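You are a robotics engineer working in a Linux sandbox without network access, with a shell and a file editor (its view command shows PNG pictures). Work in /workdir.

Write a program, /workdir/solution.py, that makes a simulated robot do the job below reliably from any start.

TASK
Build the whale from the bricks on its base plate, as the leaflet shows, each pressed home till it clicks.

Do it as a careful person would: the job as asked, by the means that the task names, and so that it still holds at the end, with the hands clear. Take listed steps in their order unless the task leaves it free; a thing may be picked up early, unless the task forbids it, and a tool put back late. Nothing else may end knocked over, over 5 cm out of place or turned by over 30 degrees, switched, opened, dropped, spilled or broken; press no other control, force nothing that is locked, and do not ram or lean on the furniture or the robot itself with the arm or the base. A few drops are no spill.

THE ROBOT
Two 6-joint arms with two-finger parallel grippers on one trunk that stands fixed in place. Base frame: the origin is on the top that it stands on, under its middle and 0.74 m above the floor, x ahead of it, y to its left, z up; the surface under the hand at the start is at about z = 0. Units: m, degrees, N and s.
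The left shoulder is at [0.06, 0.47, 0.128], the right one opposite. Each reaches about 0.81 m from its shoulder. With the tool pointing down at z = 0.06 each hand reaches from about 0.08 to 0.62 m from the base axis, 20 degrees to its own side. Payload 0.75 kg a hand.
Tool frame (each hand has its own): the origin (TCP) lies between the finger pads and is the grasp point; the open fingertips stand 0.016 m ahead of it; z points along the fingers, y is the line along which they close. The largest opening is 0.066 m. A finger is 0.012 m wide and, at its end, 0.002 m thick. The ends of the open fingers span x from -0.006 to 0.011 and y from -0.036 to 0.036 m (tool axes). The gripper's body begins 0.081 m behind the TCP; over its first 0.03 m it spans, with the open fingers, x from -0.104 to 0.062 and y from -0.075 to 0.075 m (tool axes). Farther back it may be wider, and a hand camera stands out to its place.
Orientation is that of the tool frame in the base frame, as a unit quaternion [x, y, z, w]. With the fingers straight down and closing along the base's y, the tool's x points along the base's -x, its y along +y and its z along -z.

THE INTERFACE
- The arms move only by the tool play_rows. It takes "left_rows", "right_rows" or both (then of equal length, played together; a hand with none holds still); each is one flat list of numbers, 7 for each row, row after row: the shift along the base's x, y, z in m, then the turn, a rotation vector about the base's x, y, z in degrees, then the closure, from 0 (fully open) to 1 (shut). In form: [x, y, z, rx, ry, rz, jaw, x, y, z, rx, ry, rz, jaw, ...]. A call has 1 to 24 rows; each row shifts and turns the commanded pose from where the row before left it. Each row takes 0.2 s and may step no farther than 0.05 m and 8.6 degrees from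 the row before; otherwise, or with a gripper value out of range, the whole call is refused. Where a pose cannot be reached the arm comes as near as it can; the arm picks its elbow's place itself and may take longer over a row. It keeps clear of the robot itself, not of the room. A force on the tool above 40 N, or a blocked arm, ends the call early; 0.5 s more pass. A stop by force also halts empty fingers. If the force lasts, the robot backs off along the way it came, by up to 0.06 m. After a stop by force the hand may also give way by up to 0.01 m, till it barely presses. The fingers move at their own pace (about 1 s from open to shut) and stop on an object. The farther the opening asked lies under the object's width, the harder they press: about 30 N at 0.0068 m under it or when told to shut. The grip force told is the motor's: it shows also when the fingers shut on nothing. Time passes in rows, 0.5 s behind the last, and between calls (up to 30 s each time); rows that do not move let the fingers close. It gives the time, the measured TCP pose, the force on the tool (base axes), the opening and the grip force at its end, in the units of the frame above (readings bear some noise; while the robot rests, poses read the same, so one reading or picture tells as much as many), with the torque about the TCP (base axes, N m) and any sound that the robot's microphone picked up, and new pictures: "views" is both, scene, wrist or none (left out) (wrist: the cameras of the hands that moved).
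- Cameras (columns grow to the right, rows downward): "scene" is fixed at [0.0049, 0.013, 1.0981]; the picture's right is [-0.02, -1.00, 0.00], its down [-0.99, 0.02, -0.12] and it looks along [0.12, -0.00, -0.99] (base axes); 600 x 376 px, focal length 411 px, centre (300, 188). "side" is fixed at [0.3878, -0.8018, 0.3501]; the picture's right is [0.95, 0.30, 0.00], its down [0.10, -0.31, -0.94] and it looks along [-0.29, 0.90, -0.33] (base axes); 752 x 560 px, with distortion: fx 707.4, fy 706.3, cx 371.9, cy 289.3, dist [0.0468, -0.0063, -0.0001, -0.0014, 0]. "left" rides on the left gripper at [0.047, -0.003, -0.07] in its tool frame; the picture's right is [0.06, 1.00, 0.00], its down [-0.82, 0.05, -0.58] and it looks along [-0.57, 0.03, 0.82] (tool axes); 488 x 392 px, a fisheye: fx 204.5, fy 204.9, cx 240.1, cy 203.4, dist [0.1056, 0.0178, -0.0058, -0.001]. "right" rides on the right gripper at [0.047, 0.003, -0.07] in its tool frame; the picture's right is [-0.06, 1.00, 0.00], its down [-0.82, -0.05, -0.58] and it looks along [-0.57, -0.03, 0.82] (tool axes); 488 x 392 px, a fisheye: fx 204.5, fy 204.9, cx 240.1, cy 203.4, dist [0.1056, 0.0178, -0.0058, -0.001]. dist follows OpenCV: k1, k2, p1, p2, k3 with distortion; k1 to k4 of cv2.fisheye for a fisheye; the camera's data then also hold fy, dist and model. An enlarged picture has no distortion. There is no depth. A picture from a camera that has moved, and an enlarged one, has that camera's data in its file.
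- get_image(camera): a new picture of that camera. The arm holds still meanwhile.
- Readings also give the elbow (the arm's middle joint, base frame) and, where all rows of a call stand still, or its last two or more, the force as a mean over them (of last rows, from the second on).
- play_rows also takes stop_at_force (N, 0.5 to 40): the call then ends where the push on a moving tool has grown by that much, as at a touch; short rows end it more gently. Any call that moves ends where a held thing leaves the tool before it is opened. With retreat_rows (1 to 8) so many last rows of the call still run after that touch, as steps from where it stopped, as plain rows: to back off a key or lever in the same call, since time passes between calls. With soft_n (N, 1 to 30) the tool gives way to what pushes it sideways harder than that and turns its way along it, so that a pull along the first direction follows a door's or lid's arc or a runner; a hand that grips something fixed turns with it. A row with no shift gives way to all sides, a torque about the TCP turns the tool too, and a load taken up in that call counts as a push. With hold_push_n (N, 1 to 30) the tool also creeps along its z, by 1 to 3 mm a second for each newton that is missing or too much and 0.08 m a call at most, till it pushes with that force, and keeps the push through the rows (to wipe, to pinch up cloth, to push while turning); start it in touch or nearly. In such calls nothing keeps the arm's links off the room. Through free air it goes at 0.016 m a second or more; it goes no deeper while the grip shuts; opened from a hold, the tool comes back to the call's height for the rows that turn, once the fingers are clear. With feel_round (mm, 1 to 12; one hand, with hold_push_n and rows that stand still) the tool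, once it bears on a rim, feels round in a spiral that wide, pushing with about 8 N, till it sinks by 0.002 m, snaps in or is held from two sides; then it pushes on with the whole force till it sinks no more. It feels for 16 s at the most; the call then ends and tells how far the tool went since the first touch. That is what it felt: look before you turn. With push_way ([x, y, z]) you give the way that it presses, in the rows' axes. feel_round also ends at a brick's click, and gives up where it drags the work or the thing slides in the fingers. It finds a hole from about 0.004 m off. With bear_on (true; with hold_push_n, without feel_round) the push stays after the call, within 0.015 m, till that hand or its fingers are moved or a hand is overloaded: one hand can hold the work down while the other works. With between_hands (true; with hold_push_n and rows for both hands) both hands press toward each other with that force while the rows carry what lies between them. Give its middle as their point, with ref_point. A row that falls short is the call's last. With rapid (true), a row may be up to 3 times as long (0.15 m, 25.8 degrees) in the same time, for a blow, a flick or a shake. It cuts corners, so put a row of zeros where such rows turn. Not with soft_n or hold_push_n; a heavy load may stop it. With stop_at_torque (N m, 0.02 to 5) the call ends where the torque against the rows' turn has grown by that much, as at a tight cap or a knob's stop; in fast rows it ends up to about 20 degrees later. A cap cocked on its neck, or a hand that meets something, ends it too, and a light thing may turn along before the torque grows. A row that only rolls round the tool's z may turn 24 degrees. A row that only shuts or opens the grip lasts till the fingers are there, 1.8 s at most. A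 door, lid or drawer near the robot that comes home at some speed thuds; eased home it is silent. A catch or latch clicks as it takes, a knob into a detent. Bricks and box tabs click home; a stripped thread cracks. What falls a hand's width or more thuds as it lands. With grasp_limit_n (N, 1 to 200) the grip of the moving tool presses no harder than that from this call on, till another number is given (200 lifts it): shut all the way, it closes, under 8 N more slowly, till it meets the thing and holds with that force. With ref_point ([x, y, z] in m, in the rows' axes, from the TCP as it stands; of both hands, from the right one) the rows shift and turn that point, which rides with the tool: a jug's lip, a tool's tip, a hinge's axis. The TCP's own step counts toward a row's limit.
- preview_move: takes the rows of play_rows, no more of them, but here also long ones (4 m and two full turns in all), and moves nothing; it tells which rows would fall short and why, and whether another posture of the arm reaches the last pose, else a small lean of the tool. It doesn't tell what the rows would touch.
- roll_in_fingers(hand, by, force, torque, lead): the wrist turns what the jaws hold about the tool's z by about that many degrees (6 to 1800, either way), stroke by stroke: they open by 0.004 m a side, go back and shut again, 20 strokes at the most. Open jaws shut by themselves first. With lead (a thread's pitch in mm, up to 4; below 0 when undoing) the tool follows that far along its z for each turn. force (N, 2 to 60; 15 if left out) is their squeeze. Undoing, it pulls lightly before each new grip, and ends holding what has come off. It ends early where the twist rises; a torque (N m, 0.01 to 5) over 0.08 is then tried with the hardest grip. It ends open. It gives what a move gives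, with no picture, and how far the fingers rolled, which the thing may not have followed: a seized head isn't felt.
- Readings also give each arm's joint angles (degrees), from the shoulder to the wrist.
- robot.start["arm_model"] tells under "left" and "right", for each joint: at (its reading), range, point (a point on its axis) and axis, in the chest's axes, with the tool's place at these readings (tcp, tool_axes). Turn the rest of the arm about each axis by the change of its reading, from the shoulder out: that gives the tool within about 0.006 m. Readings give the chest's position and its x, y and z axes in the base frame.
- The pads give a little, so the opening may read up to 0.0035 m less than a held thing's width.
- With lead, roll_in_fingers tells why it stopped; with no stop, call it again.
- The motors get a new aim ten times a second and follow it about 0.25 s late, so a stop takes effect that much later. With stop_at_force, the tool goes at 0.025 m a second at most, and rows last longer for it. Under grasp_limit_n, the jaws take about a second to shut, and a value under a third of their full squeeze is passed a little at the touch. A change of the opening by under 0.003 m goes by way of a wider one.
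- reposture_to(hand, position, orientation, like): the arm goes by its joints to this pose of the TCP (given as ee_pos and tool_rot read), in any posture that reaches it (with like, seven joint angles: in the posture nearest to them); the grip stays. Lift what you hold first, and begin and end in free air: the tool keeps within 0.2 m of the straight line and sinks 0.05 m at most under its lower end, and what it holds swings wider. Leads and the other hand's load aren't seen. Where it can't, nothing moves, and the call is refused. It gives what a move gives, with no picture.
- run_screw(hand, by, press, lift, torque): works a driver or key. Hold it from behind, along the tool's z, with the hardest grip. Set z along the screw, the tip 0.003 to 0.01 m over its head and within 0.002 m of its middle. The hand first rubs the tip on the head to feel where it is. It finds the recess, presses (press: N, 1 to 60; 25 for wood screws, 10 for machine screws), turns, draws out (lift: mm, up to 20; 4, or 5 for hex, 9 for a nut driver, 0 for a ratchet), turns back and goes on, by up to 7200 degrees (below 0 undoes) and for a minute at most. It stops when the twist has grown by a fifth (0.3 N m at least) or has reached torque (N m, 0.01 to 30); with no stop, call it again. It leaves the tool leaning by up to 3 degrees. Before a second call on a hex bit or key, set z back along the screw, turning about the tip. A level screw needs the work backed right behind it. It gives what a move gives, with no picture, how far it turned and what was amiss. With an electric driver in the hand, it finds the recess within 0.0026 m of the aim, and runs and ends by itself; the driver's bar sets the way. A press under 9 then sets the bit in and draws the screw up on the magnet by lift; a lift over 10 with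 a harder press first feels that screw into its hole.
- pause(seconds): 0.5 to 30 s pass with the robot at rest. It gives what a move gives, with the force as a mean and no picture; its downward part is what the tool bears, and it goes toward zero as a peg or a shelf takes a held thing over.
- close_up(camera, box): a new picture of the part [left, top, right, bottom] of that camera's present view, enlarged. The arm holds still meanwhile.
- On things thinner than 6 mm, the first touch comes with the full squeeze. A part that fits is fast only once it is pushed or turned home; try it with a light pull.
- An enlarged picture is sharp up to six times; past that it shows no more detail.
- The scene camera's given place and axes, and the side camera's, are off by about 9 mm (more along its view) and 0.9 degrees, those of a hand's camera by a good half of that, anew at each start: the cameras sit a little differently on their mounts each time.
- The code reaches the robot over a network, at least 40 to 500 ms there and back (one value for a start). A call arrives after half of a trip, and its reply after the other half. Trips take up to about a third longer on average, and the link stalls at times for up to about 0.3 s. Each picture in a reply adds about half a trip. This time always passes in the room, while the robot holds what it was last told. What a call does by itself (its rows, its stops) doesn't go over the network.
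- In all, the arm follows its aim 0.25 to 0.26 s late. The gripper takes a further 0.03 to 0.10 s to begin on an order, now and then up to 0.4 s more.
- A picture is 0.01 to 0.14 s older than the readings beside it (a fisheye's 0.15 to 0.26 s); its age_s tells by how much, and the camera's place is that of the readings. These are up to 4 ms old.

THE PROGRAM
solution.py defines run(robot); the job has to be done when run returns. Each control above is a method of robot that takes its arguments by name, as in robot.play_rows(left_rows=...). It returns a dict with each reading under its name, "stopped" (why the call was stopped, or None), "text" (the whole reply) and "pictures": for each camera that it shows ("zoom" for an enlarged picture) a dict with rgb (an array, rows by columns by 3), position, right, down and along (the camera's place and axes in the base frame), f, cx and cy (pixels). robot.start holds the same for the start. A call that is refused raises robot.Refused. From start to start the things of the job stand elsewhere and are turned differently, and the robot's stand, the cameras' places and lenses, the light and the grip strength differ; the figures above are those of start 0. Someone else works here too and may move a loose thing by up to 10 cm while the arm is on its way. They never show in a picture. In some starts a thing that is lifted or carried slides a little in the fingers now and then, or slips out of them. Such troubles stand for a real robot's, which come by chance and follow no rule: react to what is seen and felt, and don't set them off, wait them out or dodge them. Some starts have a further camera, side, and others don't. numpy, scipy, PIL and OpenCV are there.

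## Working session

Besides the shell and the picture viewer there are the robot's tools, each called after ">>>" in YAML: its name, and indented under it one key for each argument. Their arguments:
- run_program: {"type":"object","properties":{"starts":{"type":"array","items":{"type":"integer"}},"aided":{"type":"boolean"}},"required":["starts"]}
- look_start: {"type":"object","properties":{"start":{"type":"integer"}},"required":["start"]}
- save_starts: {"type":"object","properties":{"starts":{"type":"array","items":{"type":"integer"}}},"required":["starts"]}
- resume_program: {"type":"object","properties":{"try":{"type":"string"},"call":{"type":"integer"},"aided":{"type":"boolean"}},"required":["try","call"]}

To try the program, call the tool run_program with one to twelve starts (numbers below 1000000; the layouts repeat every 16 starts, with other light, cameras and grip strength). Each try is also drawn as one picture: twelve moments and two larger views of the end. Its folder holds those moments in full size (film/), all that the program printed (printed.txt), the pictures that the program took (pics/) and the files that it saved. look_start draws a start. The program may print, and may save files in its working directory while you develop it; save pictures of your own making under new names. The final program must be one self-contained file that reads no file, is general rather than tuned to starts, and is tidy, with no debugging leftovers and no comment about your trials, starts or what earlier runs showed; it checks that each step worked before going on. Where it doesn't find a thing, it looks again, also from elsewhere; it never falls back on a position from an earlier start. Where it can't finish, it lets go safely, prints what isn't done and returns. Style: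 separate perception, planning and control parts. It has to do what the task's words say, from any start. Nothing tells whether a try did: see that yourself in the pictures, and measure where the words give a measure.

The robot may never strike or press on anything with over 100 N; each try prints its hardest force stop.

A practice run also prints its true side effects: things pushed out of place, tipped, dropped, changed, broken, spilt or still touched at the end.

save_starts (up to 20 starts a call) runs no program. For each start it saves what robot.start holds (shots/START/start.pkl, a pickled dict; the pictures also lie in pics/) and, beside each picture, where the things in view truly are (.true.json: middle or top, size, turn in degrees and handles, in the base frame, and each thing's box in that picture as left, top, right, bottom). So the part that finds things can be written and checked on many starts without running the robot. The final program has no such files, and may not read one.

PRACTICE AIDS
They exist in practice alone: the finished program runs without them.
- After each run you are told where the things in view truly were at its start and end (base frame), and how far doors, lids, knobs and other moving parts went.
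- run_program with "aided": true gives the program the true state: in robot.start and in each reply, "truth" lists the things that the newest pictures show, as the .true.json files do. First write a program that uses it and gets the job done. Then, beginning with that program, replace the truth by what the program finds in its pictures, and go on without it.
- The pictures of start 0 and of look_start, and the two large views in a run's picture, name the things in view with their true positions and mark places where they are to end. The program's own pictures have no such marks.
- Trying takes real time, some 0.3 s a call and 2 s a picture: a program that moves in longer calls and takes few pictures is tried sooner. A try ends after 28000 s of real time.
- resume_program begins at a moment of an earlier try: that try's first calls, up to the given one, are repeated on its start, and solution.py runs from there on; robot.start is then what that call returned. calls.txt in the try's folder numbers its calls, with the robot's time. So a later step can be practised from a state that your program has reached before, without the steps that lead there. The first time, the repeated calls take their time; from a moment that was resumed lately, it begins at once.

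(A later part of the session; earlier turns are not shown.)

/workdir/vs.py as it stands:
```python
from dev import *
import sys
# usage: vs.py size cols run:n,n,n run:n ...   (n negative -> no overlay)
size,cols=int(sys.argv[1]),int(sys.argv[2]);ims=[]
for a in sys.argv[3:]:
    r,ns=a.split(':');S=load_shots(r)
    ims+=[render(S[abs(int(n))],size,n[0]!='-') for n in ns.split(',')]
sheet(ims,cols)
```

```bash
cd /workdir; sed -n '/==== STEP 0/,/==== STEP 1/p' runs/025_start54/log.txt | grep -E "hover|hop way|lies|SETB|base 0" | sed 's/  */ /g' | cut -c1-130 | sed -n '1,45p'; echo; sed -n '/==== STEP 3/,/==== STEP 4/p' runs/025_start56/log.txt | grep -E "hover|hop way|lies|SETB" | sed 's/  */ /g' | cut -c1-130 | sed -n '1,30p'
```

```text
 149 hover 0.62 False (2.9 -0.8 -0.0 | -0.1 -0.2 -0.2) [ 0.65 -0.06 0.33 -2.24 -0.17 1. ]
 149 lies (1.4 2.1 20.4 | 0.4 -0.1 -0.1) aside 2.53
 153 base 0.63 moved (0.3 0.5 0.2 | 0.2 -0.1 -0.0)
 153 lies (-1.0 0.1 9.2 | -0.1 -0.1 0.1) aside 1.07
 156 hop way [ 0. 0.61 0. -0.11 -0.54 0.19] left [ 0.06 -0.03 0.21 -0.03 -0.15 0.08] F [-2.6 -6.1 5.7]
 156 base 0.59 moved (-0.4 -0.7 -0.2 | -0.1 0.1 0.0)
 156 lies (1.9 0.2 4.8 | -0.2 -0.4 -0.0) aside 1.93
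 159 hop way [ 0. 0.37 0. 0.06 0.46 -0.06] left [ 0.01 0.13 -0.05 0.06 0.26 -0.09] F [-1.8 -2.1 6. ]
 159 base 0.62 moved (0.1 0.2 0.3 | -0.0 -0.1 -0.1)
 159 lies (1.4 0.3 4.7 | -0.3 -0.2 -0.0) aside 1.40
 162 hop way [ 0. 0.37 0. 0.02 0.34 -0.06] left [ 0.03 0.11 -0.12 -0.16 0.36 0.09] F [-1.9 -2.5 6.3]
 162 base 0.60 moved (-0.1 0.0 -0.0 | -0.0 0.0 0.1)
 162 lies (1.2 0.8 4.7 | -0.1 -0.1 -0.1) aside 1.49
 165 hop way [ 0. 0.37 0. -0.14 0.34 -0.05] left [ 0.03 -0.01 0.05 -0.04 0.02 0.05] F [-1.8 -3.3 7.8]
 165 base 0.60 moved (0.1 -0.0 -0.0 | 0.0 0.0 -0.0)
 165 lies (0.7 0.3 4.6 | -0.5 0.2 -0.0) aside 0.77
 168 hop way [ 0. 0.37 0. -0.04 0.2 0.01] left [ 0.06 -0.01 0.07 -0.27 0.22 0.2 ] F [-1.7 -2.2 5.7]
 168 base 0.63 moved (0.0 -0.1 0.1 | 0.0 0.0 -0.0)
 168 lies (1.5 1.0 4.6 | -0.5 0.0 -0.0) aside 1.77
 171 hop way [ 0. 0.37 0. -0.18 0.43 0.03] left [-0.01 0.01 0.03 -0.1 0.32 0.01] F [-1.8 -3. 5.1]
 171 base 0.62 moved (-0.0 0.0 0.0 | 0.0 -0.0 0.0)
 171 lies (1.7 0.8 4.6 | -0.5 0.1 0.1) aside 1.96
 174 hop way [ 0. 0.37 0. -0.12 0.5 0.17] left [ 0.04 0. -0.02 -0.15 0.16 0.27] F [-0.6 -0.5 7.6]
 174 base 0.60 moved (-0.1 0.1 -0.2 | -0.0 -0.0 0.0)
 174 lies (0.9 0.2 4.5 | -0.8 0.4 0.0) aside 0.90
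 177 hop way [ 0. 0.37 0. -0.03 0.25 0.05] left [ 0.04 0.06 -0.08 -0.05 0.3 0.25] F [-0.3 -0.5 7.5]
 177 base 0.62 moved (0.0 0.0 0.0 | 0.0 -0.0 -0.0)
 177 lies (1.1 0.3 4.5 | -0.8 0.4 0.1) aside 1.19
 180 hop way [ 0. 0.37 0. -0.03 0.33 0.08] left [ 0.08 -0.13 0.21 -0.15 0.12 0.11] F [-3.7 -6.6 5.3]
 180 base 0.64 moved (-0.2 -0.2 0.3 | 0.0 0.0 0.0)
 180 lies (2.1 0.7 4.4 | -0.7 0.5 0.1) aside 2.23
 182 hop way [ 0. 0.37 0. -0.07 0.6 0.09] left [ 0.1 -0.17 0.25 -0.21 0.07 0.11] F [-3.1 -6.4 3.6]
 182 base 0.64 moved (-0.1 -0.3 -0.2 | -0.0 0.1 -0.0)
 182 lies (2.1 0.8 4.5 | -1.0 0.9 -0.0) aside 2.24
 185 base 0.62 moved (-0.0 -0.1 -0.2 | -0.0 -0.1 -0.0)
 185 lies (1.8 2.7 5.3 | 0.5 -0.1 0.4) aside 3.44
 188 hop way [ 0. 0.37 0. -0.62 0.59 0.63] left [ 0.03 0.14 -0.15 -0.3 0.33 0.13] F [0. 1. 3.4]
 188 base 0.61 moved (0.1 -0.3 -0.1 | -0.0 -0.0 0.0)
 188 lies (0.9 0.9 4.6 | -0.4 0.0 -0.3) aside 1.38
 191 hop way [ 0. 0.37 0. -0.2 0.28 -0.19] left [ 0.06 0.05 -0.02 -0.26 -0.04 0.47] F [-2.8 -6.2 4.6]
 191 base 0.58 moved (-0.4 -0.3 0.2 | 0.1 0.1 0.0)
 191 lies (0.7 0.5 4.4 | -0.6 0.4 0.2) aside 0.98
 193 hop way [ 0. 0.37 0. -0.11 0.24 0.24] left [ 0.04 0.42 -0.07 -0.23 0.05 0.4 ] F [ 1. -0.4 9.2]
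 193 base 0.57 moved (0.1 0.2 -0.2 | -0.0 0.0 -0.0)
 193 lies (1.6 0.4 4.5 | -0.5 0.4 0.2) aside 1.72

 292 hover 0.59 False (-6.2 4.1 0.2 | -0.1 0.0 1.9) [-0.66 -0.22 0.26 0.08 0.38 -0.64]
 292 lies (3.1 5.4 24.1 | -0.4 0.4 -1.7) aside 7.03
 297 lies (-3.3 -0.6 8.8 | -0.0 0.7 0.1) aside 3.33
 300 hop way [ 0. 0.5 0. 0.41 -0.97 -0.18] left [-0.06 0.11 0.12 -0.05 0.18 0.01] F [-2. 2.6 5.2]
 300 lies (1.8 0.1 5.7 | -0.2 -0.9 -0.2) aside 1.85
 304 hop way [ 0. 0.33 0. -0.27 0.32 0.24] left [-0.01 -0.01 0.04 -0.02 -0.08 0.04] F [ 0.5 -4.6 10.6]
 304 lies (0.3 -0.9 4.3 | -0.5 -0.9 -0.0) aside 0.95
 308 hop way [ 0. 0.33 0. -0.24 -0.08 0.08] left [ 0.02 0.02 -0.03 -0.1 -0.05 0.07] F [-1. -0.6 7.6]
 308 lies (0.2 -1.1 4.3 | -0.5 -1.0 -0.0) aside 1.09
 312 hop way [ 0. 0.33 0. -0.25 -0.14 0.09] left [ 0.04 0.01 0.17 -0.16 -0.01 0.14] F [-2.6 3.9 5.1]
 312 lies (1.4 0.0 5.1 | -0.3 -1.8 -0.1) aside 1.43
 315 hop way [ 0. 0.33 0. -0.21 0.24 0.19] left [ 0.03 0.12 -0.15 -0.13 0.37 0.06] F [-0.2 -1.8 6.9]
 315 lies (1.2 -0.1 4.7 | -0.5 -2.8 -0.0) aside 1.21
 319 lies (-3.9 -0.9 6.4 | -0.2 0.7 -0.2) aside 4.06
 322 hop way [ 0. 0.33 0. 0.41 -1.07 0.11] left [-0. 0.09 0.16 -0.05 0.17 -0.05] F [-0.5 0.4 5.3]
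 322 lies (1.7 0.1 5.8 | -0.1 -0.8 0.2) aside 1.69
 326 hop way [ 0. 0.33 0. -0.23 0.3 -0.11] left [ 0.04 0.18 -0.05 -0.16 0.3 0.11] F [-1.8 2.9 5. ]
 326 lies (1.4 0.2 5.7 | -0.2 -1.0 -0.0) aside 1.41
 330 hop way [ 0. 0.33 0. -0.18 0.25 0.08] left [-0.01 0.08 0.09 -0.04 0.14 -0.08] F [-0.5 1.3 6.1]
 330 lies (1.4 0.2 5.6 | -0.3 -1.0 -0.0) aside 1.45
 334 hop way [ 0. 0.33 0. -0.17 0.27 0.04] left [-0.02 -0.17 0.37 -0.04 0.14 -0.11] F [ 1.6 -3.6 8. ]
 334 lies (2.6 0.5 4.8 | -0.2 -2.5 -0.0) aside 2.67
 337 lies (-2.3 -0.9 7.8 | -0.3 0.3 -0.0) aside 2.47
 340 hop way [ 0. 0.37 0. 0.17 -0.78 0.01] left [-0.01 -0.05 0.17 -0.07 0.14 -0.02] F [-4.1 8.8 3.5]
 340 lies (1.7 0.0 5.0 | -0.5 -2.5 -0.0) aside 1.74
 343 lies (-1.2 1.2 7.5 | -0.2 -0.4 0.2) aside 1.77
 347 hop way [ 0. 0.33 0. 0.45 -0.24 -0.23] left [-0.02 0.21 -0.14 0.09 0.52 0.01] F [-4.3 8.3 3.7]
 347 lies (1.8 0.8 5.5 | -0.1 -1.3 -0.1) aside 2.06
 350 hop way [ 0. 0.33 0. -0.08 0.46 0.06] left [-0.02 0.15 -0.25 0.07 0.84 0. ] F [ 1.8 -6.2 7.7]
 350 lies (2.3 0.9 4.8 | -0.1 -2.9 -0.0) aside 2.50
```

```bash
cd /workdir; cat src/f_plan.py
```

```text
# =============================================================================
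# Planning: what is in the way
# =============================================================================

LOOSE_TOP = Board.FLOOR + BRICK_H + STUD_H
HEADROOM = 14 * MM
MOST_LEAN = 27 * DEG


def hand_down(x, y, z, yaw):
    """Fingertip pose with the fingers straight down; at yaw 0 they close along y, the camera on the -x side."""
    return flat_pose(x, y, z, yaw) @ pose(rotation=np.diag([-1.0, 1.0, -1.0]))


def hand_yaw(tips):
    return np.arctan2(-tips[0, 1], tips[1, 1])


def lean_of(tips):
    """How the hand is turned from upright, as a rotation vector in its own axes."""
    return rotvec(hand_down(0, 0, 0, hand_yaw(tips))[:3, :3].T @ tips[:3, :3])


def raised(place, height):
    return pose((0, 0, height)) @ place


def hand_points(opening):
    """Points on the outside of the hand, in the fingertips' frame."""
    half = [(x, opening / 2 + TIP_THICK + TAPER_OUT * h, -h)
            for h in np.array([0, 3, 6, 10, 15, 22, 32, 45, 60]) * MM
            for x in (-TIP_HALF - TAPER_FAR * h, 0, TIP_HALF + TAPER_NEAR * h)]
    half += [(x, min(opening / 2, PITCH + 3 * MM), 0) for x in (-TIP_HALF, TIP_HALF)]
    half += [(0.062, 0.02, -0.074), (0.035, 0.02, -0.074), (0.062, 0.03, -0.097), (0.025, 0.075, -0.097),
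             (-0.025, 0.075, -0.097), (0.0, 0.075, -0.097), (-0.04, 0.045, -0.097), (-0.07, 0.027, -0.097),
             (-0.104, 0.025, -0.097), (-0.104, 0.0, -0.097)]
    return np.r_[half, np.multiply(half, (1, -1, 1))]


class Obstacles:
    """Upright boxes with rounded corners that stand on the table: (pose, half sizes, corner radius, top)."""

    def __init__(self, boxes):
        places, halves, radii, tops = zip(*boxes)
        self.back = np.array([inverse(upright(place))[:2] for place in places])
        self.half, self.radius, self.top = np.array(halves), np.array(radii), np.array(tops)

    def gaps(self, points):
        """Sideways distance of each point from each box."""
        beyond = np.abs(np.einsum("nij,...j->...ni", self.back[..., :2], points[..., :2]) + self.back[..., 3])
        beyond -= self.half
        return np.linalg.norm(np.maximum(beyond, 0), axis=-1) + np.minimum(beyond.max(-1), 0) - self.radius

    def room(self, points):
        """The least clearance of a set of points; height above a box counts for more than distance from it."""
        return np.maximum(self.gaps(points), 3 * (points[..., 2:] - self.top)).min((-1, -2))

    def lift_over(self, points, margin):
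        """How far a set of points has to rise to pass over all boxes that are nearer than the margin."""
        return np.where(self.gaps(points) < margin, self.top - points[..., 2:], -1.0).max((-1, -2))


def part_box(shape, place):
    radius = shape.half[0] if shape.form == "round" else 0.0
    return place, shape.half - radius, radius, place[2, 3] + shape.height + STUD_H


def assembly_boxes(table):
    return [part_box(shape, table.base @ seat) for shape, seat in table.assembly.members]


def low_obstacles(table, reaches, apart_from=None):
    """The whale, the loose parts, the board's rim and the feet of the arms."""
    boxes = [] if isinstance(apart_from, Body) else assembly_boxes(table)
    for part in table.loose:
        if part is not apart_from:
            shape = part.kind.shape if part.known else BLUE_2X2.shape
            boxes.append(part_box(shape, table.standing(part.pose)))
    for axis, sign in itertools.product((0, 1), (-1, 1)):
        middle, half = np.zeros(3), Board.HALF.copy()
        middle[axis], half[axis] = sign * (half[axis] - Board.RIM_WIDTH / 2), Board.RIM_WIDTH / 2
        boxes.append((table.board @ pose(middle), half, 0.0, Board.RIM_TOP))
    return Obstacles(boxes + [(pose(reach.shoulder), (0, 0), 0.1, 0.015) for reach in reaches])


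def tall_obstacles(table, reaches):
    """The leaflet, which leans back behind the board, the robot's mast and the columns of its arms."""
    boxes = [(pose((x, 0, 0)), (0, 0), radius, top) for x, radius, top in (
        (0, 0.048, 0.065), (0, 0.032, 0.11), (-0.008, 0.023, 0.135), (-0.02, 0.023, 0.17), (-0.06, 0.045, 1.0))]
    boxes += [(pose(reach.shoulder), (0, 0), radius, top) for reach in reaches
              for radius, top in ((0.062, 0.075), (0.048, 0.18))]
    for top in np.arange(0.02, 0.29, 0.02):
        front = Board.HALF[1] + 14 * MM + 0.5 * (top - 0.01)
        boxes.append((table.board @ pose((0, front + 0.1, 0)), (0.26, 0.1), 0.0, top))
    return Obstacles(boxes)


class Reach:
    """Where an arm can hold its hand upright."""

    MOST_TWIST = 163 * DEG
    NEAREST = 0.125

    def __init__(self, chain):
        self.shoulder = chain.shoulder
        wrist = chain.points[4]
        self.length = np.linalg.norm(chain.points[2] - self.shoulder) + np.linalg.norm(wrist - chain.points[2])
        self.hand = np.linalg.norm(chain.tool[:3, 3] - wrist) + TIP_AHEAD

    def bearing(self, point):
        return np.arctan2(point[..., 1] - self.shoulder[1], point[..., 0] - self.shoulder[0])

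    def spare(self, point):
        """How much farther the arm could stretch with the fingertips at that point; below 0 where it can't."""
        radius = np.linalg.norm((point - self.shoulder)[..., :2], axis=-1)
        farthest = np.sqrt(np.maximum(self.length ** 2 - (point[..., 2] + self.hand - self.shoulder[2]) ** 2, 0))
        outwards = self.bearing(point) * np.sign(self.shoulder[1])
        return np.where((radius < self.NEAREST) | (outwards < -135 * DEG) | (outwards > 50 * DEG), -1.0, farthest - radius)

    def under_wrist(self, tips):
        """Where the fingertips would be if the hand were set upright about its wrist."""
        return tips[..., :3, 3] - self.hand * (tips[..., :3, 2] + (0, 0, 1))

    def twist(self, tips):
        return wrap(hand_yaw(tips) - self.bearing(tips[:3, 3]))

    def towards(self, point, spare):
        """The point, or the nearest one to it that the arm reaches with so much to spare."""
        short = spare - self.spare(point)
        return point - unit((point - self.shoulder) * (1, 1, 0)) * short if 0 < short < 1 else point


# =============================================================================
# Planning: grasps, places to put a part down, and routes
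# =============================================================================

class Grasp:
    """A way to take a part: the fingertips' pose in its frame. Only a plain grasp serves to seat the part."""

    OPENINGS = np.array([46, 42, 38]) * MM

    def __init__(self, tips, oddities):
        self.tips, self.oddities, self.plain = tips, oddities, oddities == 0
        self.opening = self.OPENINGS[0]

    def fit_in(self, place, obstacles):
        """Choose the opening that leaves most room on both sides of the fingers, and return that room."""
        rooms = [min(obstacles.room(apply(place @ self.tips, hand_points(opening))), opening / 2 - PITCH)
                 for opening in self.OPENINGS]
        self.opening = self.OPENINGS[np.argmax(rooms)]
        return max(rooms)


def grasps_of(shape, plain_only=False):
    """Across the part's width. The odd ones lean, or sit off its middle, high up, or askew on a round part."""
    turns = np.arange(0, 360, 90 if shape.columns == 2 and shape.form != "slope" else 180)
    skews = (0, 22.5, 45, 67.5) if shape.form == "round" else (0,)
    if shape.height > PLATE_H:
        spots = [(0, shape.height - 11 * MM), (-7 * MM * (shape.form == "slope"), shape.height - 4 * MM)]
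    else:
        spots = [(0, 2.8 * MM)]
    if shape.columns > 2:
        spots += [(sign * (shape.half[0] - 12 * MM), spots[0][1]) for sign in (-1, 1)]
    grasps = []
    for turn, skew, lean, spot in itertools.product(turns, skews, (0, -20, 20), spots):
        oddities = (skew != 0) + 2 * (lean != 0) + (spot != spots[0])
        if oddities == 0 or not plain_only:
            tips = hand_down(spot[0], 0, spot[1] + 0.7 * MM * (lean != 0), (turn + skew) * DEG)
            grasps.append(Grasp(tips @ pose(rotation=rot((0, lean * DEG, 0))), oddities))
    return grasps


def rescue_grasps(shape, place):
    """Grasps for a part that lies awry at `place`: across its width, with the hand no more than a little tilted."""
    grasps = []
    for axis in (0, 1) if shape.columns == 2 else (1,):
        middle = apply(place, (0, 0, SLOPE_LIP / 2 if shape.form == "slope" and axis == 0 else shape.height / 2))
        for across, lean, depth in itertools.product((place[:3, axis], -place[:3, axis]), (0, -12, 12, -25, 25), (-4, 0, 4)):
            roll = np.arcsin(across[2])
            if abs(roll) < 50 * DEG:
                turn = rot((-np.clip(roll, -MOST_LEAN, MOST_LEAN), 0, 0)) @ rot((0, lean * DEG, 0))
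                tips = hand_down(*middle, np.arctan2(-across[0], across[1])) @ pose(turn[:, 2] * depth * MM, turn)
                grip = inverse(place) @ tips
                grasps.append(Grasp(grip, 1 + 6 * np.arccos(np.clip(-grip[2, 2], -1, 1)) + (depth < 0) + 6 * abs(roll)))
    return grasps


def laying(shape, held):
    """The fingertips' pose over a spot on the floor that lays a held part there, as upright as the hand may lean."""
    grip = inverse(held)
    excess = max(np.arccos(np.clip(-grip[2, 2], -1, 1)) - MOST_LEAN, 0)
    rest = pose(rotation=rot(excess * unit(np.cross(grip[:3, 2], (0, 0, -1)))))
    lowest = np.r_[apply(rest, shape.corners), apply(rest @ grip, hand_points(2 * PITCH))][:, 2].min()
    return raised(rest @ grip, -lowest)


class Planner:
    """Weighs the ways to do a step. A cost is infinite where a thing can't be done."""

    LEAST_ROOM = 2.0 * MM
    MOST_STRAIN = 1.6
    HOVER = 35 * MM

    def __init__(self, table, reaches):
        self.table, self.reaches = table, reaches
        self.low, self.tall = low_obstacles(table, reaches), tall_obstacles(table, reaches)

    def strain(self, reach, tips):
        """The cost of working with the hand there: for a stretched arm, a twisted wrist and tall things close by."""
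        spare = reach.spare(reach.under_wrist(raised(tips, 25 * MM)))
        twist = abs(reach.twist(tips))
        if spare < 3 * MM or twist > reach.MOST_TWIST:
            return np.inf
        room = self.tall.room(apply(tips, hand_points(Grasp.OPENINGS[0])))
        if room < 2 * MM:
            return np.inf
        return 3 * max(1 - spare / (55 * MM), 0) ** 2 + 0.1 * twist + 1.5 * max(1 - room / (30 * MM), 0) ** 2

    def seating(self, reach, step, grip):
        """The cost of seating a part that is held at `grip` (fingertips in its frame), and the seat's best turn."""
        options = []
        for turn in np.arange(0, 2 * np.pi - 1e-3, step.kind.shape.symmetry):
            seat = step.seat @ flat_pose(0, 0, 0, turn)
            if abs((inverse(step.seat) @ seat @ grip)[1, 1]) > 0.9:
                options.append((self.strain(reach, self.table.base @ seat @ grip), seat))
        return min(options, key=lambda option: option[0], default=(np.inf, step.seat))

    def best_seater(self, step):
        """The least cost of seating the step's part, with the arm and the grip that have it."""
        grips = [grasp.tips for grasp in grasps_of(step.kind.shape, plain_only=True)]
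        return min(((self.seating(reach, step, grip)[0], reach, grip) for reach in self.reaches for grip in grips),
                   key=lambda option: option[0])

    def taking(self, reach, grasp, place, obstacles, wanted_room=LEAST_ROOM):
        cost = self.strain(reach, place @ grasp.tips)
        if cost == np.inf:
            return cost
        room = grasp.fit_in(place, obstacles)
        return cost + 2 * max(1 - room / (6 * MM), 0) ** 2 if room >= wanted_room else np.inf

    def fetching(self, step, part, reaches, relay_cost, wanted_room):
        """The best way to take the part: (arm's reach, grasp, whether it goes straight to its seat), or None."""
        obstacles = low_obstacles(self.table, self.reaches, part)
        place = self.table.standing(part.pose)
        by_relay = relay_cost + self.best_seater(step)[0]
        best, best_cost = None, np.inf
        for reach in reaches:
            for grasp in grasps_of(step.kind.shape):
                direct = self.seating(reach, step, grasp.tips)[0] if grasp.plain else np.inf
                cost = min(direct, by_relay + 0.3 * grasp.oddities)
                cost += self.taking(reach, grasp, place, obstacles, wanted_room)
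                if cost < best_cost:
                    best, best_cost = (reach, grasp, direct <= by_relay), cost
        return best

    def rescuing(self, shape, place):
        """The best way to take a part that lies awry: (arm's reach, grasp), or None."""
        floor = floor_at(self.table.board, place[:3, 3])
        options = [(self.taking(reach, grasp, place, self.low, 0.5 * MM) + 0.5 * grasp.oddities, reach, grasp)
                   for grasp in rescue_grasps(shape, place) for reach in self.reaches
                   if apply(place @ grasp.tips, hand_points(grasp.opening))[:, 2].min() > floor + MM]
        cost, *way = min(options, key=lambda option: option[0], default=(np.inf,))
        return way if cost < np.inf else None

    def viewpoint(self, point, reaches):
        """The arm and hand pose for a look at whatever lies at that point; None where there is none."""
        options = []
        for reach, yaw in itertools.product(reaches, np.arange(-180, 180, 45) * DEG):
            for back in (0.0, 0.04, 0.08):
                at = np.r_[point[:2] - back * np.array([np.cos(yaw), np.sin(yaw)]), LOOSE_TOP + self.HOVER]
                tips = hand_down(*reach.towards(at, 15 * MM), yaw)
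                options.append((self.strain(reach, tips) + 30 * np.linalg.norm((tips[:3, 3] - point)[:2]), reach, tips))
        cost, reach, tips = min(options, key=lambda option: option[0])
        return (reach, tips) if cost < np.inf else (None, None)

    def room_for(self, shape, place, grip):
        """The clearance round a part that is put down there, and round the fingers that let go of it."""
        return self.low.room(np.r_[apply(place, ring_round(shape)), apply(place @ grip, hand_points(44 * MM))])

    def free_spot(self, step, grip, giver, taker, origin):
        """Where the giver can put down a part that it holds at `grip` so that the taker can take it to its seat."""
        shape = step.kind.shape
        spots = np.array([(x, y, 0.0) for x in np.arange(0.04, 0.5, 0.012) for y in np.arange(-0.4, 0.41, 0.012)])
        spare = np.minimum(*(reach.spare(spots + (0, 0, 0.04)) for reach in (giver, taker)))
        room = np.minimum(self.low.room(spots[:, None]), self.tall.room(spots[:, None] + (0, 0, 0.1)) - 0.05)
        rough = (3 * np.maximum(1 - spare / (55 * MM), 0) ** 2 + np.linalg.norm((spots - origin)[:, :2], axis=1)
                 + 6 * np.maximum(1 - room / (shape.half[0] + 22 * MM), 0) ** 2)
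        rough[(spare < 3 * MM) | (room < PITCH + 4 * MM)] = np.inf
        grasps = [grasp for grasp in grasps_of(shape, True) if self.seating(taker, step, grasp.tips)[0] < np.inf]
        best, best_cost = None, np.inf
        for index in np.argsort(rough)[:60:2]:
            for yaw in np.arange(0, 360, 30) * DEG:
                place = self.table.standing(flat_pose(*spots[index], yaw))
                room = self.room_for(shape, place, grip)
                cost = (0.3 * rough[index] + self.strain(giver, place @ grip) + 6 * max(1 - room / (18 * MM), 0) ** 2)
                if room > 4 * MM and cost < best_cost:
                    cost += min((self.taking(taker, grasp, place, self.low) for grasp in grasps), default=0.0)
                    if cost < best_cost:
                        best, best_cost = place, cost
        return best

    def better_place_for_base(self, steps, allowed):
        """A shift of the base plate that brings the seats of these steps into easier reach, or None."""
        def cost_at(shift):
            table = copy.copy(self.table)
            table.base = pose(shift) @ table.base
            planner = Planner(table, self.reaches)
            return max(min(planner.best_seater(step)[0], 10) for step in steps) + 10 * np.linalg.norm(shift)

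        cost = cost_at(np.zeros(3))
        if cost < self.MOST_STRAIN:
            return None
        others = low_obstacles(self.table, self.reaches, self.table.assembly)
        feet = apply(self.table.base, ring_round(BASE_PLATE.shape))
        shifts = [length * way for length in np.arange(15 * MM, allowed + MM, 15 * MM) for way in circle(12)[0]
                  if others.room(feet + np.linspace(0.3, 1, 4)[:, None, None] * length * way).min() > 3 * MM]
        best = min(shifts, key=cost_at, default=None)
        return best if best is not None and cost_at(best) < cost - 0.3 else None

    def dragging(self, shift):
        """The arm and the pose for its shut fingertips, between four studs, to drag the base plate by the shift."""
        best, best_cost = (None, None), np.inf
        for column, row, turn in itertools.product(range(-4, 5), range(-2, 3), range(4)):
            tips = self.table.base @ hand_down(column * PITCH, row * PITCH, PLATE_H, turn * np.pi / 2)
            lead = tips[:3, 3] - self.table.base[:3, 3]
            if self.low.room(apply(raised(tips, STUD_H + 4 * MM), hand_points(0.0))) > 8 * MM:
                for reach in self.reaches:
                    cost = (self.strain(reach, tips) + self.strain(reach, pose(shift) @ tips)
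                            + 30 * abs(np.cross(unit(shift), lead)[2]) - 10 * lead @ unit(shift))
                    if cost < best_cost:
                        best, best_cost = (reach, tips), cost
        return best

    def route(self, reach, start, goal, points):
        """Fingertip poses from start to goal, above all that is low and clear of all that is tall.

        `points` outline the hand and its load in the fingertips' frame.
        """
        ends = start[:3, 3], goal[:3, 3]
        twists = reach.twist(start), reach.twist(goal)
        whale = Obstacles(assembly_boxes(self.table))
        vias = [np.mean(ends, 0)] + [np.array([x, y, 0]) for x in np.arange(0.12, 0.4, 0.06)
                                     for y in reach.shoulder[1] * np.arange(0, 0.9, 0.125)]
        best, best_cost = None, np.inf
        for via in vias:
            marks = np.r_[0, np.cumsum([np.linalg.norm((via - end)[:2]) for end in ends])] + (0, 1e-6, 2e-6)
            if marks[-1] > best_cost:
                continue
            count = int(max(marks[-1] / 0.025, abs(twists[1] - twists[0]) / (6 * DEG))) + 2
            way = np.linspace(0, marks[-1], count)
            path = np.array([np.interp(way, marks, values) for values in zip(ends[0], via, ends[1])]).T
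            yaws = reach.bearing(path) + np.linspace(*twists, count)
            leans = np.linspace(lean_of(start), lean_of(goal), count)
            places = np.array([hand_down(x, y, 0, yaw) @ pose(rotation=rot(lean))
                               for (x, y, _), yaw, lean in zip(path, yaws, leans)])
            swept = np.array([apply(place, points) for place in places])
            needed = np.maximum(whale.lift_over(swept, 12 * MM), LOOSE_TOP - swept[..., 2].min(1)) + HEADROOM
            needed = (needed - np.maximum(np.abs(way[:, None] - way) - 0.02, 0)).max(1)
            places[:, 2, 3] = heights = np.maximum(needed, np.linspace(ends[0][2], ends[1][2], count))
            room = self.tall.room(swept + heights[:, None, None] * (0, 0, 1))
            wanted = np.minimum(30 * MM, np.minimum(room[0] + way / 2, room[-1] + way[::-1] / 2))
            cost = (marks[-1] + np.abs(np.diff(heights)).sum() + 20 * np.maximum(wanted - room, 0).max()
                    + 30 * np.maximum(2 * MM - reach.spare(reach.under_wrist(places)), 0).max())
            if cost < best_cost:
                best, best_cost = list(places), cost
        return best + [goal]
```

```bash
cd /workdir; sed -n '/==== STEP 6/,$p' runs/025_start60/log.txt | sed 's/  */ /g' | cut -c1-140 | awk '$1>=404 && $1<=440'; sed -n '/^def fit_near/,/^def /p' src/*.py; grep -n "^STUD_H\|^PITCH\|^FAIR_FIT\|STUD_H =" src/*.py; python3 vs.py 400 4 025_start60:64,65,66,67 025_start62:106,107 025_start49:89,90
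```

```text
 404 follow left n35 miss (-2.0 1.2 -2.5 | -0.0 -0.3 0.0) F [-5. 9.2 -1.4]
 404 #64 held
 404 held 0.68 slid (-0.1 0.0 0.5 | 0.0 0.2 -0.1) at [0.03 0.1 9.36]
 404 hover 0.63 False (-0.6 -0.2 -0.1 | -0.2 0.0 0.0) [ 0.21 -0.02 0.14 -0.35 1.52 2.92]
 404 lies (0.9 2.4 39.3 | -0.1 0.6 0.1) aside 2.59
 408 follow left n7 miss (-0.7 -0.5 4.1 | 0.0 0.1 -0.1) F [ 2. -1.5 5.1]
 408 #65 held
 408 held 0.49 slid (-0.8 -0.1 -0.7 | 0.1 -2.5 0.4) at [-0.73 -0.01 8.65]
 408 base 0.61 moved (0.0 -0.2 -0.2 | 0.0 0.0 -0.0)
 408 lies (2.6 0.5 4.4 | 0.2 -3.5 -0.3) aside 2.73
 411 follow left n4 miss (1.1 -2.3 2.7 | -0.4 -0.4 0.1) F [-2.3 4.2 -0.4]
 411 #66 held
 411 held 0.40 slid (0.5 -0.6 -0.2 | 1.4 0.8 0.9) at [-0.22 -0.61 8.42]
 411 base 0.63 moved (-0.0 0.9 0.0 | 0.1 -0.1 0.2)
 411 lies (0.6 -1.3 5.3 | -1.7 0.2 -1.1) aside 1.74
 415 hop way [ 0. 0.31 0. -0.32 0.01 1.11] left [-0.03 -0.36 0.55 -0.04 -0.18 0.01] F [-0.1 1.9 7.8]
 415 #67 held
 415 held 0.43 slid (8.9 0.0 -1.1 | 1.0 -22.7 -0.5) at [ 8.64 -0.61 7.35]
 415 base 0.61 moved (0.2 0.5 0.1 | -0.0 -0.0 0.5)
 415 lies (-7.9 -0.8 5.0 | -1.9 -22.1 -0.5) aside 9.01
 415 SETBACK the blue sloped brick has slid too far in the fingers
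 420 follow left n4 miss (-0.1 -0.8 4.6 | -0.6 -0.1 -0.0) F [ 2.1 -4.5 0.7]
 420 put down (340 152 8.0 y0 t0.0)
 420 travel left (351 153 48.4 y1 t25.2)
 425 follow left n16 miss (-1.1 4.2 -4.9 | 0.9 0.5 -0.0) F [ 3.5 -2.5 6.5]
 425 #68 held
 425 held 0.61 slid (-8.5 0.5 1.6 | -1.9 23.9 -0.4) at [ 0.12 -0.14 8.91]
 425 rim (0.0 0.0 0.0 | 0.0 0.0 0.0)
 425 scan [~blue sloped brick 1.12 (381 131 9.5 y-96 t0.3)]
 433 SETBACK the left arm was stopped: stopped in row 9 (left hand): the force on the tool passed its limit at 42 N (the readings are from a
 436 follow left n4 miss (1.1 -1.2 1.1 | -0.2 -0.3 0.1) F [-3. 2.4 -2.1]
 436 put down (268 140 8.0 y-60 t0.0)
 436 travel left (268 140 54.3 y-59 t1.3)
 440 follow left n12 miss (-15.2 4.3 -16.7 | 2.5 1.9 -1.2) F [ 1.7 3.4 14.6]
 440 SETBACK the left hand did not get where it was sent
def fit_near(picture, kind, guesses, hidden):
    """Fit a part that should be at the first of the poses (camera frame); if it isn't, search round each in turn."""
    spread = information_of(8 * MM, 5 * DEG)
    best = fit_edges(picture, kind.body, guesses[0], spread, hidden)
    for guess in guesses:
        if best.score < 0.6 - 0.08 * (guess is not guesses[0]):
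            found = search_edges(picture, kind.body, guess, kind.shape.height, 12 * MM, np.arange(-9, 10, 3) * DEG,
                                 (-4 * MM, 0, 4 * MM), hidden)
            best = max([best] + [fit_edges(picture, kind.body, place, spread, hidden) for _, place in found],
                       key=lambda fit: fit.score)
    return best


def upright(place, z=None):
src/a_geometry.py:81:PITCH = 16 * MM
src/a_geometry.py:84:STUD_H = 4.2 * MM
src/d_scan.py:10:FAIR_FIT = 0.42
```

View /workdir/v/l.png

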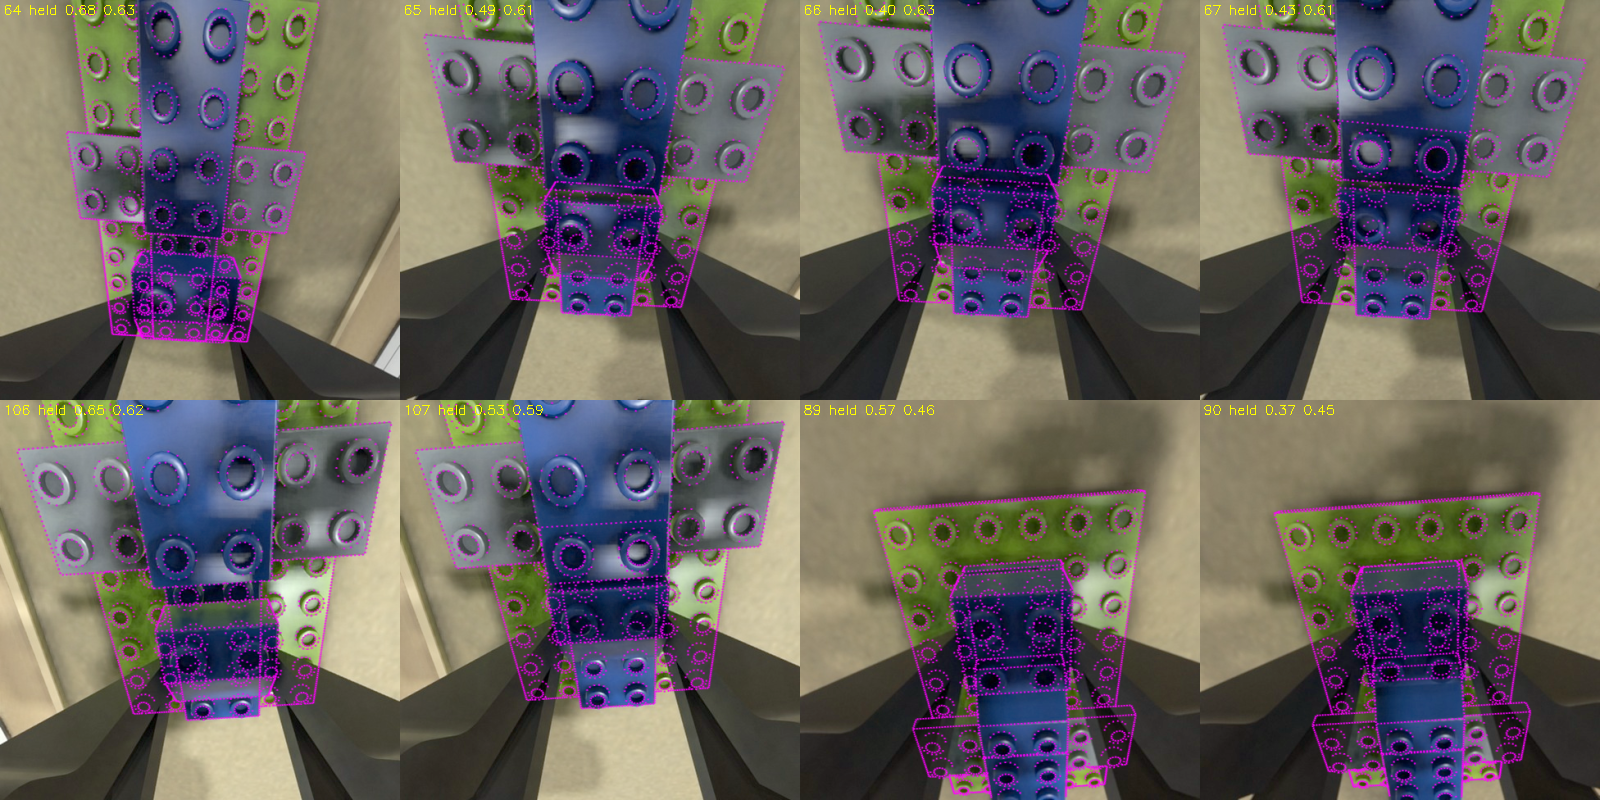

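```bash
cd /workdir; sed -n '1,150p' src/b_fit.py
```

```text
# =============================================================================
# Perception: pictures and the fit of a known form to their edges
# =============================================================================

class Picture:
    """A picture with its camera. `frame` is the camera's pose (right, down, along) in the base frame."""

    def __init__(self, data):
        self.rgb = np.ascontiguousarray(data["rgb"])
        self.frame = pose(data["position"], Rotation.from_matrix(
            np.c_[data["right"], data["down"], data["along"]]).as_matrix())
        self.focal = np.array([data["f"], data.get("fy", data["f"])], float)
        self.centre = np.array([data["cx"], data["cy"]], float) - PIXEL_CENTRE
        self.size = np.array(self.rgb.shape[1::-1])
        self.model, self.dist = data.get("model"), data.get("dist")
        self._gradients = {}

    def project(self, points):
        """Pixels of points given in the camera's frame."""
        points = np.asarray(points, float)
        xy, z = points[..., :2], points[..., 2:]
        if self.model == "fisheye":
            radius = np.maximum(np.linalg.norm(xy, axis=-1, keepdims=True), 1e-9)
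            angle = np.minimum(np.arctan2(radius, z), 1.5)
            flat = xy / radius * angle * np.polyval([*self.dist[::-1], 1], angle ** 2)
        else:
            flat = xy / np.maximum(z, 1e-3)
            if self.model == "radial":
                square = np.minimum((flat ** 2).sum(-1, keepdims=True), 2)
                flat = flat * (1 + self.dist[0] * square + self.dist[1] * square ** 2)
        return flat * self.focal + self.centre

    def contains(self, pixels, border=2):
        return ((pixels >= border) & (pixels <= self.size - 1 - border)).all(-1)

    def gradients(self, blur):
        """Gradients along x and y of the three colours, on a scale where shade and light count alike."""
        if blur not in self._gradients:
            tone = np.log(cv2.GaussianBlur(self.rgb.astype(np.float32), (0, 0), blur) + 12)
            self._gradients[blur] = [cv2.Sobel(tone, cv2.CV_32F, *d, scale=blur / 8) for d in ((1, 0), (0, 1))]
        return self._gradients[blur]


PIXEL_CENTRE = 0.5
WEAK_EDGE = 0.025


def sample(image, pixels):
    pixels = np.asarray(pixels, np.float32)
    return cv2.remap(image, pixels[..., 0], pixels[..., 1], cv2.INTER_LINEAR, borderMode=cv2.BORDER_REPLICATE)


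class Fit:
    """Where a body lies in a camera's frame, and how well its edges bear that out."""

    def __init__(self, place, score=0.0, count=0, information=None, kind_scores=(0, 0, 0)):
        self.pose, self.score, self.count = place, score, count
        self.information, self.kind_scores = information, kind_scores
        self.rivalled = False


def visible_edges(picture, body, place, hidden, spacing):
    points, tangents, kinds = body.edges(inverse(place)[:3, 3], spacing)
    seen = apply(place, points)
    keep = picture.contains(picture.project(seen), 3)
    if hidden is not None:
        keep[keep] = ~hidden(seen[keep])
    return points[keep], tangents[keep], kinds[keep]


def edge_candidates(picture, pixels, normals, reach, blur):
    """Along each normal: the offsets of the picture's edges and how much each one counts."""
    steps = np.arange(-np.ceil(reach) - 1, np.ceil(reach) + 1.01, 0.5 if reach < 5 else 1.0)
    grid = pixels[:, None] + steps[:, None] * normals[:, None]
    gx, gy = (sample(g, grid) for g in picture.gradients(blur))
    nx, ny = normals[:, None, :1].astype(np.float32), normals[:, None, 1:].astype(np.float32)
    across = np.sqrt(((gx * nx + gy * ny) ** 2).sum(2))
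    along = np.sqrt(((gx * ny - gy * nx) ** 2).sum(2))
    left, middle, right = across[:, :-2], across[:, 1:-1], across[:, 2:]
    peak = (middle > left) & (middle >= right)
    shift = 0.5 * (left - right) / np.minimum(left + right - 2 * middle, -1e-9)
    clean = np.maximum(middle - 1.5 * along[:, 1:-1], 0)
    strength = np.where(peak, clean ** 2 / (clean ** 2 + WEAK_EDGE ** 2), 0)
    strength *= np.sqrt(middle / (across.max(1, keepdims=True) + 1e-9))
    return steps[1:-1] + np.clip(shift, -1, 1) * (steps[1] - steps[0]), strength


def fit_edges(picture, body, place, spread, hidden=None, prior=None, widths=(1.2, 0.6, 0.3, 0.15), spacing=1.2):
    """Pull the body's pose (camera frame) onto the picture's edges, searching ever narrower (widths in mm).

    `spread` is the 6x6 information of the prior pose; `hidden` tells which points other things cover.
    """
    prior = place if prior is None else prior
    scale = picture.focal[0] / np.linalg.norm(place[:3, 3]) * MM
    for width in widths:
        sigma = max(width * scale, 0.6)
        points, tangents, kinds = visible_edges(picture, body, place, hidden, spacing * MM)
        if len(points) < 20:
            return Fit(place)
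        seen = apply(place, points)
        pixels = picture.project(seen)
        normals = unit(picture.project(seen + 1e-4 * tangents @ place[:3, :3].T) - pixels) @ [[0, 1], [-1, 0]]
        offsets, strength = edge_candidates(picture, pixels, normals, 3 * sigma, 1.0 if sigma < 2.5 else 1.5)
        slope = np.stack([((picture.project(seen + 1e-5 * axis) - pixels) * normals).sum(1) / 1e-5
                          for axis in np.eye(3)], 1)
        jacobian = np.c_[slope, np.cross(seen - place[:3, 3], slope)]
        moved, away = np.zeros(6), difference(place, prior)
        for _ in range(10):
            miss = offsets - (jacobian @ moved)[:, None]
            match = strength * np.exp(-0.5 * (miss / sigma) ** 2)
            share = match / (match.sum(1, keepdims=True) + 0.25)
            weight = 1 / (2.0 * sigma) ** 2
            information = weight * (jacobian.T * share.sum(1)) @ jacobian
            moved += np.linalg.solve(information + spread,
                                     weight * jacobian.T @ (share * miss).sum(1) - spread @ (away + moved))
        place = nudged(place, moved)
    best = match.max(1)
    kind_scores = [best[kinds == k].mean() if (kinds == k).any() else 0.0 for k in range(3)]
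    return Fit(place, best.mean(), len(best), information, kind_scores)


def information_of(shift, turn, axes=np.eye(3)):
    """Information matrix of a pose known within `shift` and `turn` along and about the given axes."""
    out = np.zeros((6, 6))
    out[:3, :3] = (axes / np.broadcast_to(shift, 3) ** 2) @ axes.T
    out[3:, 3:] = (axes / np.broadcast_to(turn, 3) ** 2) @ axes.T
    return out


def direction_field(image):
    """Edge directions of a picture as a two-channel field, alike for either polarity."""
    tone = np.log(cv2.GaussianBlur(image.astype(np.float32), (0, 0), 0.8) + 12)
    gx, gy = (cv2.Sobel(tone, cv2.CV_32F, *d, scale=1 / 8) for d in ((1, 0), (0, 1)))
    xx, yy, xy = (gx * gx).sum(2), (gy * gy).sum(2), (gx * gy).sum(2)
    norm = xx + yy + (2 * WEAK_EDGE) ** 2
    return np.dstack([(xx - yy) / norm, 2 * xy / norm])


def search_edges(picture, body, place, level, reach, yaws, lifts=(0.0,), hidden=None, cell=0.6 * MM, keep=3):
    """Best poses of the body, slid up to `reach` in its plane, turned by `yaws` and raised by `lifts`.

    The picture is laid out on the plane `level` above the body's foot and matched with the body's edges.
    """
    eye = inverse(place)[:3, 3]
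    radius = 1.1 * np.linalg.norm(body.corners()[:, :2], axis=1).max() + 8 * MM
    inner, slide = int(radius / cell), int(reach / cell)
    axis = np.arange(-inner - slide, inner + slide + 1) * cell
    ground = apply(place, np.dstack([*np.meshgrid(axis, axis), np.full((len(axis),) * 2, level)]))
```

```bash
cd /workdir; for s in 50 59 55 57; do echo "== $s"; grep -B9 -m2 "don't get down" runs/025_start$s/log.txt | sed 's/  */ /g' | cut -c1-125 | grep -v "#\|rim" ; done; echo; sed -n '/==== STEP 3/,$p' runs/025_start57/log.txt | grep -E "scan |scene|SETB|travel left" | sed 's/  */ /g' | cut -c1-170 | head -24
```

```text
== 50
 497 scan [blue sloped brick 1.60 (159 369 -2.7 y-114 t0.6)]
 497 plan left open 0.046 centred True direct True
 497 travel left (159 369 70.0 y66 t0.0)
 514 follow left n35 miss (0.3 -0.3 -0.2 | 0.1 0.2 -0.2) F [ 0.6 -0.1 -1.4]
 515 follow left n5 miss (-1.1 1.3 -33.9 | 0.0 0.0 -0.1) F [-1.5 -1.3 2.8]
 515 take 0.84 (4.2 8.7 1.3 | 0.8 -0.4 -0.2) [-1.83 -0.72 0.4 3.03 1.92 -0.68]
 517 follow left n10 miss (2.8 8.5 -55.9 | 0.1 0.2 -0.1) F [ 2.1 -3.6 0.1]
 517 SETBACK the fingers don't get down beside the blue sloped brick
--
 530 follow left n4 miss (1.1 8.0 -13.5 | 0.8 0.8 0.2) F [-0.9 -1.3 3.2]
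 530 scan [blue sloped brick 1.65 (164 378 -2.0 y-114 t1.2)]
 530 plan left open 0.042 centred True direct True
 540 follow left n6 miss (1.8 7.3 -48.9 | 0.7 0.6 0.1) F [ 2.5 -2.9 1.3]
 540 take 0.86 (-0.3 -0.4 1.7 | 0.5 -0.2 0.0) [-1.82 -0.56 0.14 3.08 2.02 -0.64]
 542 follow left n11 miss (-0.7 -0.1 -60.4 | 0.1 0.2 -0.3) F [-1. -0.8 2. ]
 542 SETBACK the fingers don't get down beside the blue sloped brick
== 59
 341 follow left n14 miss (-3.3 0.3 -3.4 | -0.2 0.5 0.2) F [2.2 1. 1. ]
 341 scan [blue 2x4 plate 1.92 (204 503 -3.3 y72 t0.1)]
 341 plan left open 0.046 centred True direct True
 347 follow left n7 miss (-0.2 0.6 -46.6 | -0.1 -0.2 0.4) F [ 0.4 -1.2 3. ]
 347 take 0.75 (-0.1 -0.4 1.3 | -0.5 0.4 -0.1) [ 0.47 0.05 0.42 -3.76 2.82 1.9 ]
 350 follow left n10 miss (0.2 -0.0 -45.6 | 0.1 0.1 -0.1) F [0.4 1.2 3.9]
 350 SETBACK the fingers don't get down beside the blue 2x4 plate
--
 380 follow left n27 miss (1.3 0.0 -0.2 | 0.0 0.1 -0.1) F [-1.9 0.2 0.8]
 380 scan [blue 2x4 plate 1.92 (205 503 -2.2 y71 t0.2)]
 380 plan left open 0.046 centred True direct True
 388 follow left n6 miss (-1.4 -0.7 -43.2 | -0.0 -0.1 0.1) F [ 0.9 -0.1 2.8]
 388 take 0.74 (0.0 -0.6 1.8 | -0.4 0.4 0.0) [ 0.47 0.29 0.01 -3.82 2.92 1.9 ]
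 391 follow left n10 miss (0.2 0.4 -42.8 | -0.0 -0.1 0.2) F [0. 0.7 3.5]
 391 SETBACK the fingers don't get down beside the blue 2x4 plate
== 55
 574 scan [blue sloped brick 1.57 (142 67 -2.3 y-90 t1.1)]
 574 plan right open 0.046 centred True direct True
 579 follow right n5 miss (1.7 -0.9 0.2 | -0.3 0.0 -0.1) F [0.7 7.5 1.6]
 579 take 0.73 (0.1 -0.7 1.4 | 0.1 0.1 -0.3) [-0.66 -0.17 0.18 0.02 0.31 -0.32]
 582 follow right n5 miss (1.2 2.0 -0.4 | 0.4 -0.1 -0.2) F [-1.3 -6.7 -1.1]
 583 SETBACK the fingers don't get down beside the blue sloped brick
== 57
 171 scan [white 2x3 brick 1.86 (236 245 7.6 y157 t0.2)]
 171 plan left open 0.046 centred True direct True
 176 follow left n5 miss (-0.4 -0.1 -0.3 | 0.0 -0.0 0.0) F [ 0.9 -0.7 -0.4]
 176 take 0.73 (-0.1 -0.0 -0.1 | 0.0 0.0 0.0) [-1.66 -0.22 0.01 2.85 1.63 1.18]
 179 follow left n5 miss (2.0 -0.5 0.5 | -0.0 -0.3 -0.1) F [ 0.5 -1. -1.6]
 180 SETBACK the fingers don't get down beside the white 2x3 brick

 327 travel left (300 479 200.0 y-0 t0.0)
 341 scan [blue 2x4 brick 1.93 (317 -103 7.3 y160 t0.3), red 2x2 plate 1.25 (432 -110 5.7 y69 t1.3)]
 351 scan []
 361 travel left (-107 164 66.4 y-135 t0.0)
 370 scan []
 370 travel left (300 479 200.0 y-0 t0.0)
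 379 #48 scene
 379 scene board 0.85 (344 24 0.0 y-89 t0.0) base 0.55 (367 54 8.0 y153 t0.0) [blue sloped brick 1.71 (404 375 8.2 y-47 t0.5), grey 2x4 plate 1.61 (321 364 6.7 y144 t1.3)
 421 scan [blue 2x4 brick 1.94 (317 -103 7.8 y160 t0.4), red 2x2 plate 1.16 (430 -110 7.4 y69 t0.5)]
 428 #50 scene
 428 scene board 0.85 (344 24 0.0 y-89 t0.0) base 0.55 (367 54 8.0 y153 t0.0) [blue sloped brick 1.71 (404 375 8.1 y-47 t0.5), grey 2x4 plate 1.62 (321 364 6.6 y144 t1.3)
 470 scan [blue 2x4 brick 1.94 (317 -103 7.7 y160 t0.4), red 2x2 plate 1.34 (433 -110 5.5 y69 t1.3)]
 477 #52 scene
 477 scene board 0.85 (344 24 0.0 y-89 t0.0) base 0.55 (367 54 8.0 y153 t0.0) [blue sloped brick 1.71 (404 375 8.1 y-47 t0.5), grey 2x4 plate 1.62 (321 364 6.8 y144 t1.2)
 520 scan [blue 2x4 brick 1.94 (317 -103 7.8 y160 t0.4), red 2x2 plate 1.22 (432 -110 5.7 y69 t1.3)]
 527 #54 scene
 527 scene board 0.85 (344 24 0.0 y-89 t0.0) base 0.55 (367 54 8.0 y153 t0.0) [blue sloped brick 1.71 (404 375 8.2 y-47 t0.5), grey 2x4 plate 1.61 (321 364 6.6 y144 t1.3)
 569 scan [blue 2x4 brick 1.94 (317 -103 7.5 y160 t0.3), red 2x2 plate 1.10 (428 -110 8.6 y70 t0.7)]
 576 #56 scene
 576 scene board 0.85 (344 24 0.0 y-89 t0.0) base 0.55 (367 54 8.0 y153 t0.0) [blue sloped brick 1.71 (404 375 8.1 y-47 t0.5), grey 2x4 plate 1.62 (321 364 6.7 y144 t1.3)
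 619 scan [blue 2x4 brick 1.96 (317 -103 7.9 y160 t0.3), red 2x2 plate 1.25 (432 -110 6.6 y70 t1.7)]
 626 #58 scene
 626 scene board 0.85 (344 24 0.0 y-89 t0.0) base 0.55 (367 54 8.0 y153 t0.0) [blue sloped brick 1.71 (404 375 8.2 y-47 t0.5), grey 2x4 plate 1.61 (321 364 6.7 y144 t1.3)
 668 scan [blue 2x4 brick 1.93 (317 -103 7.8 y160 t0.4), red 2x2 plate 1.27 (432 -110 6.4 y69 t1.1)]
```

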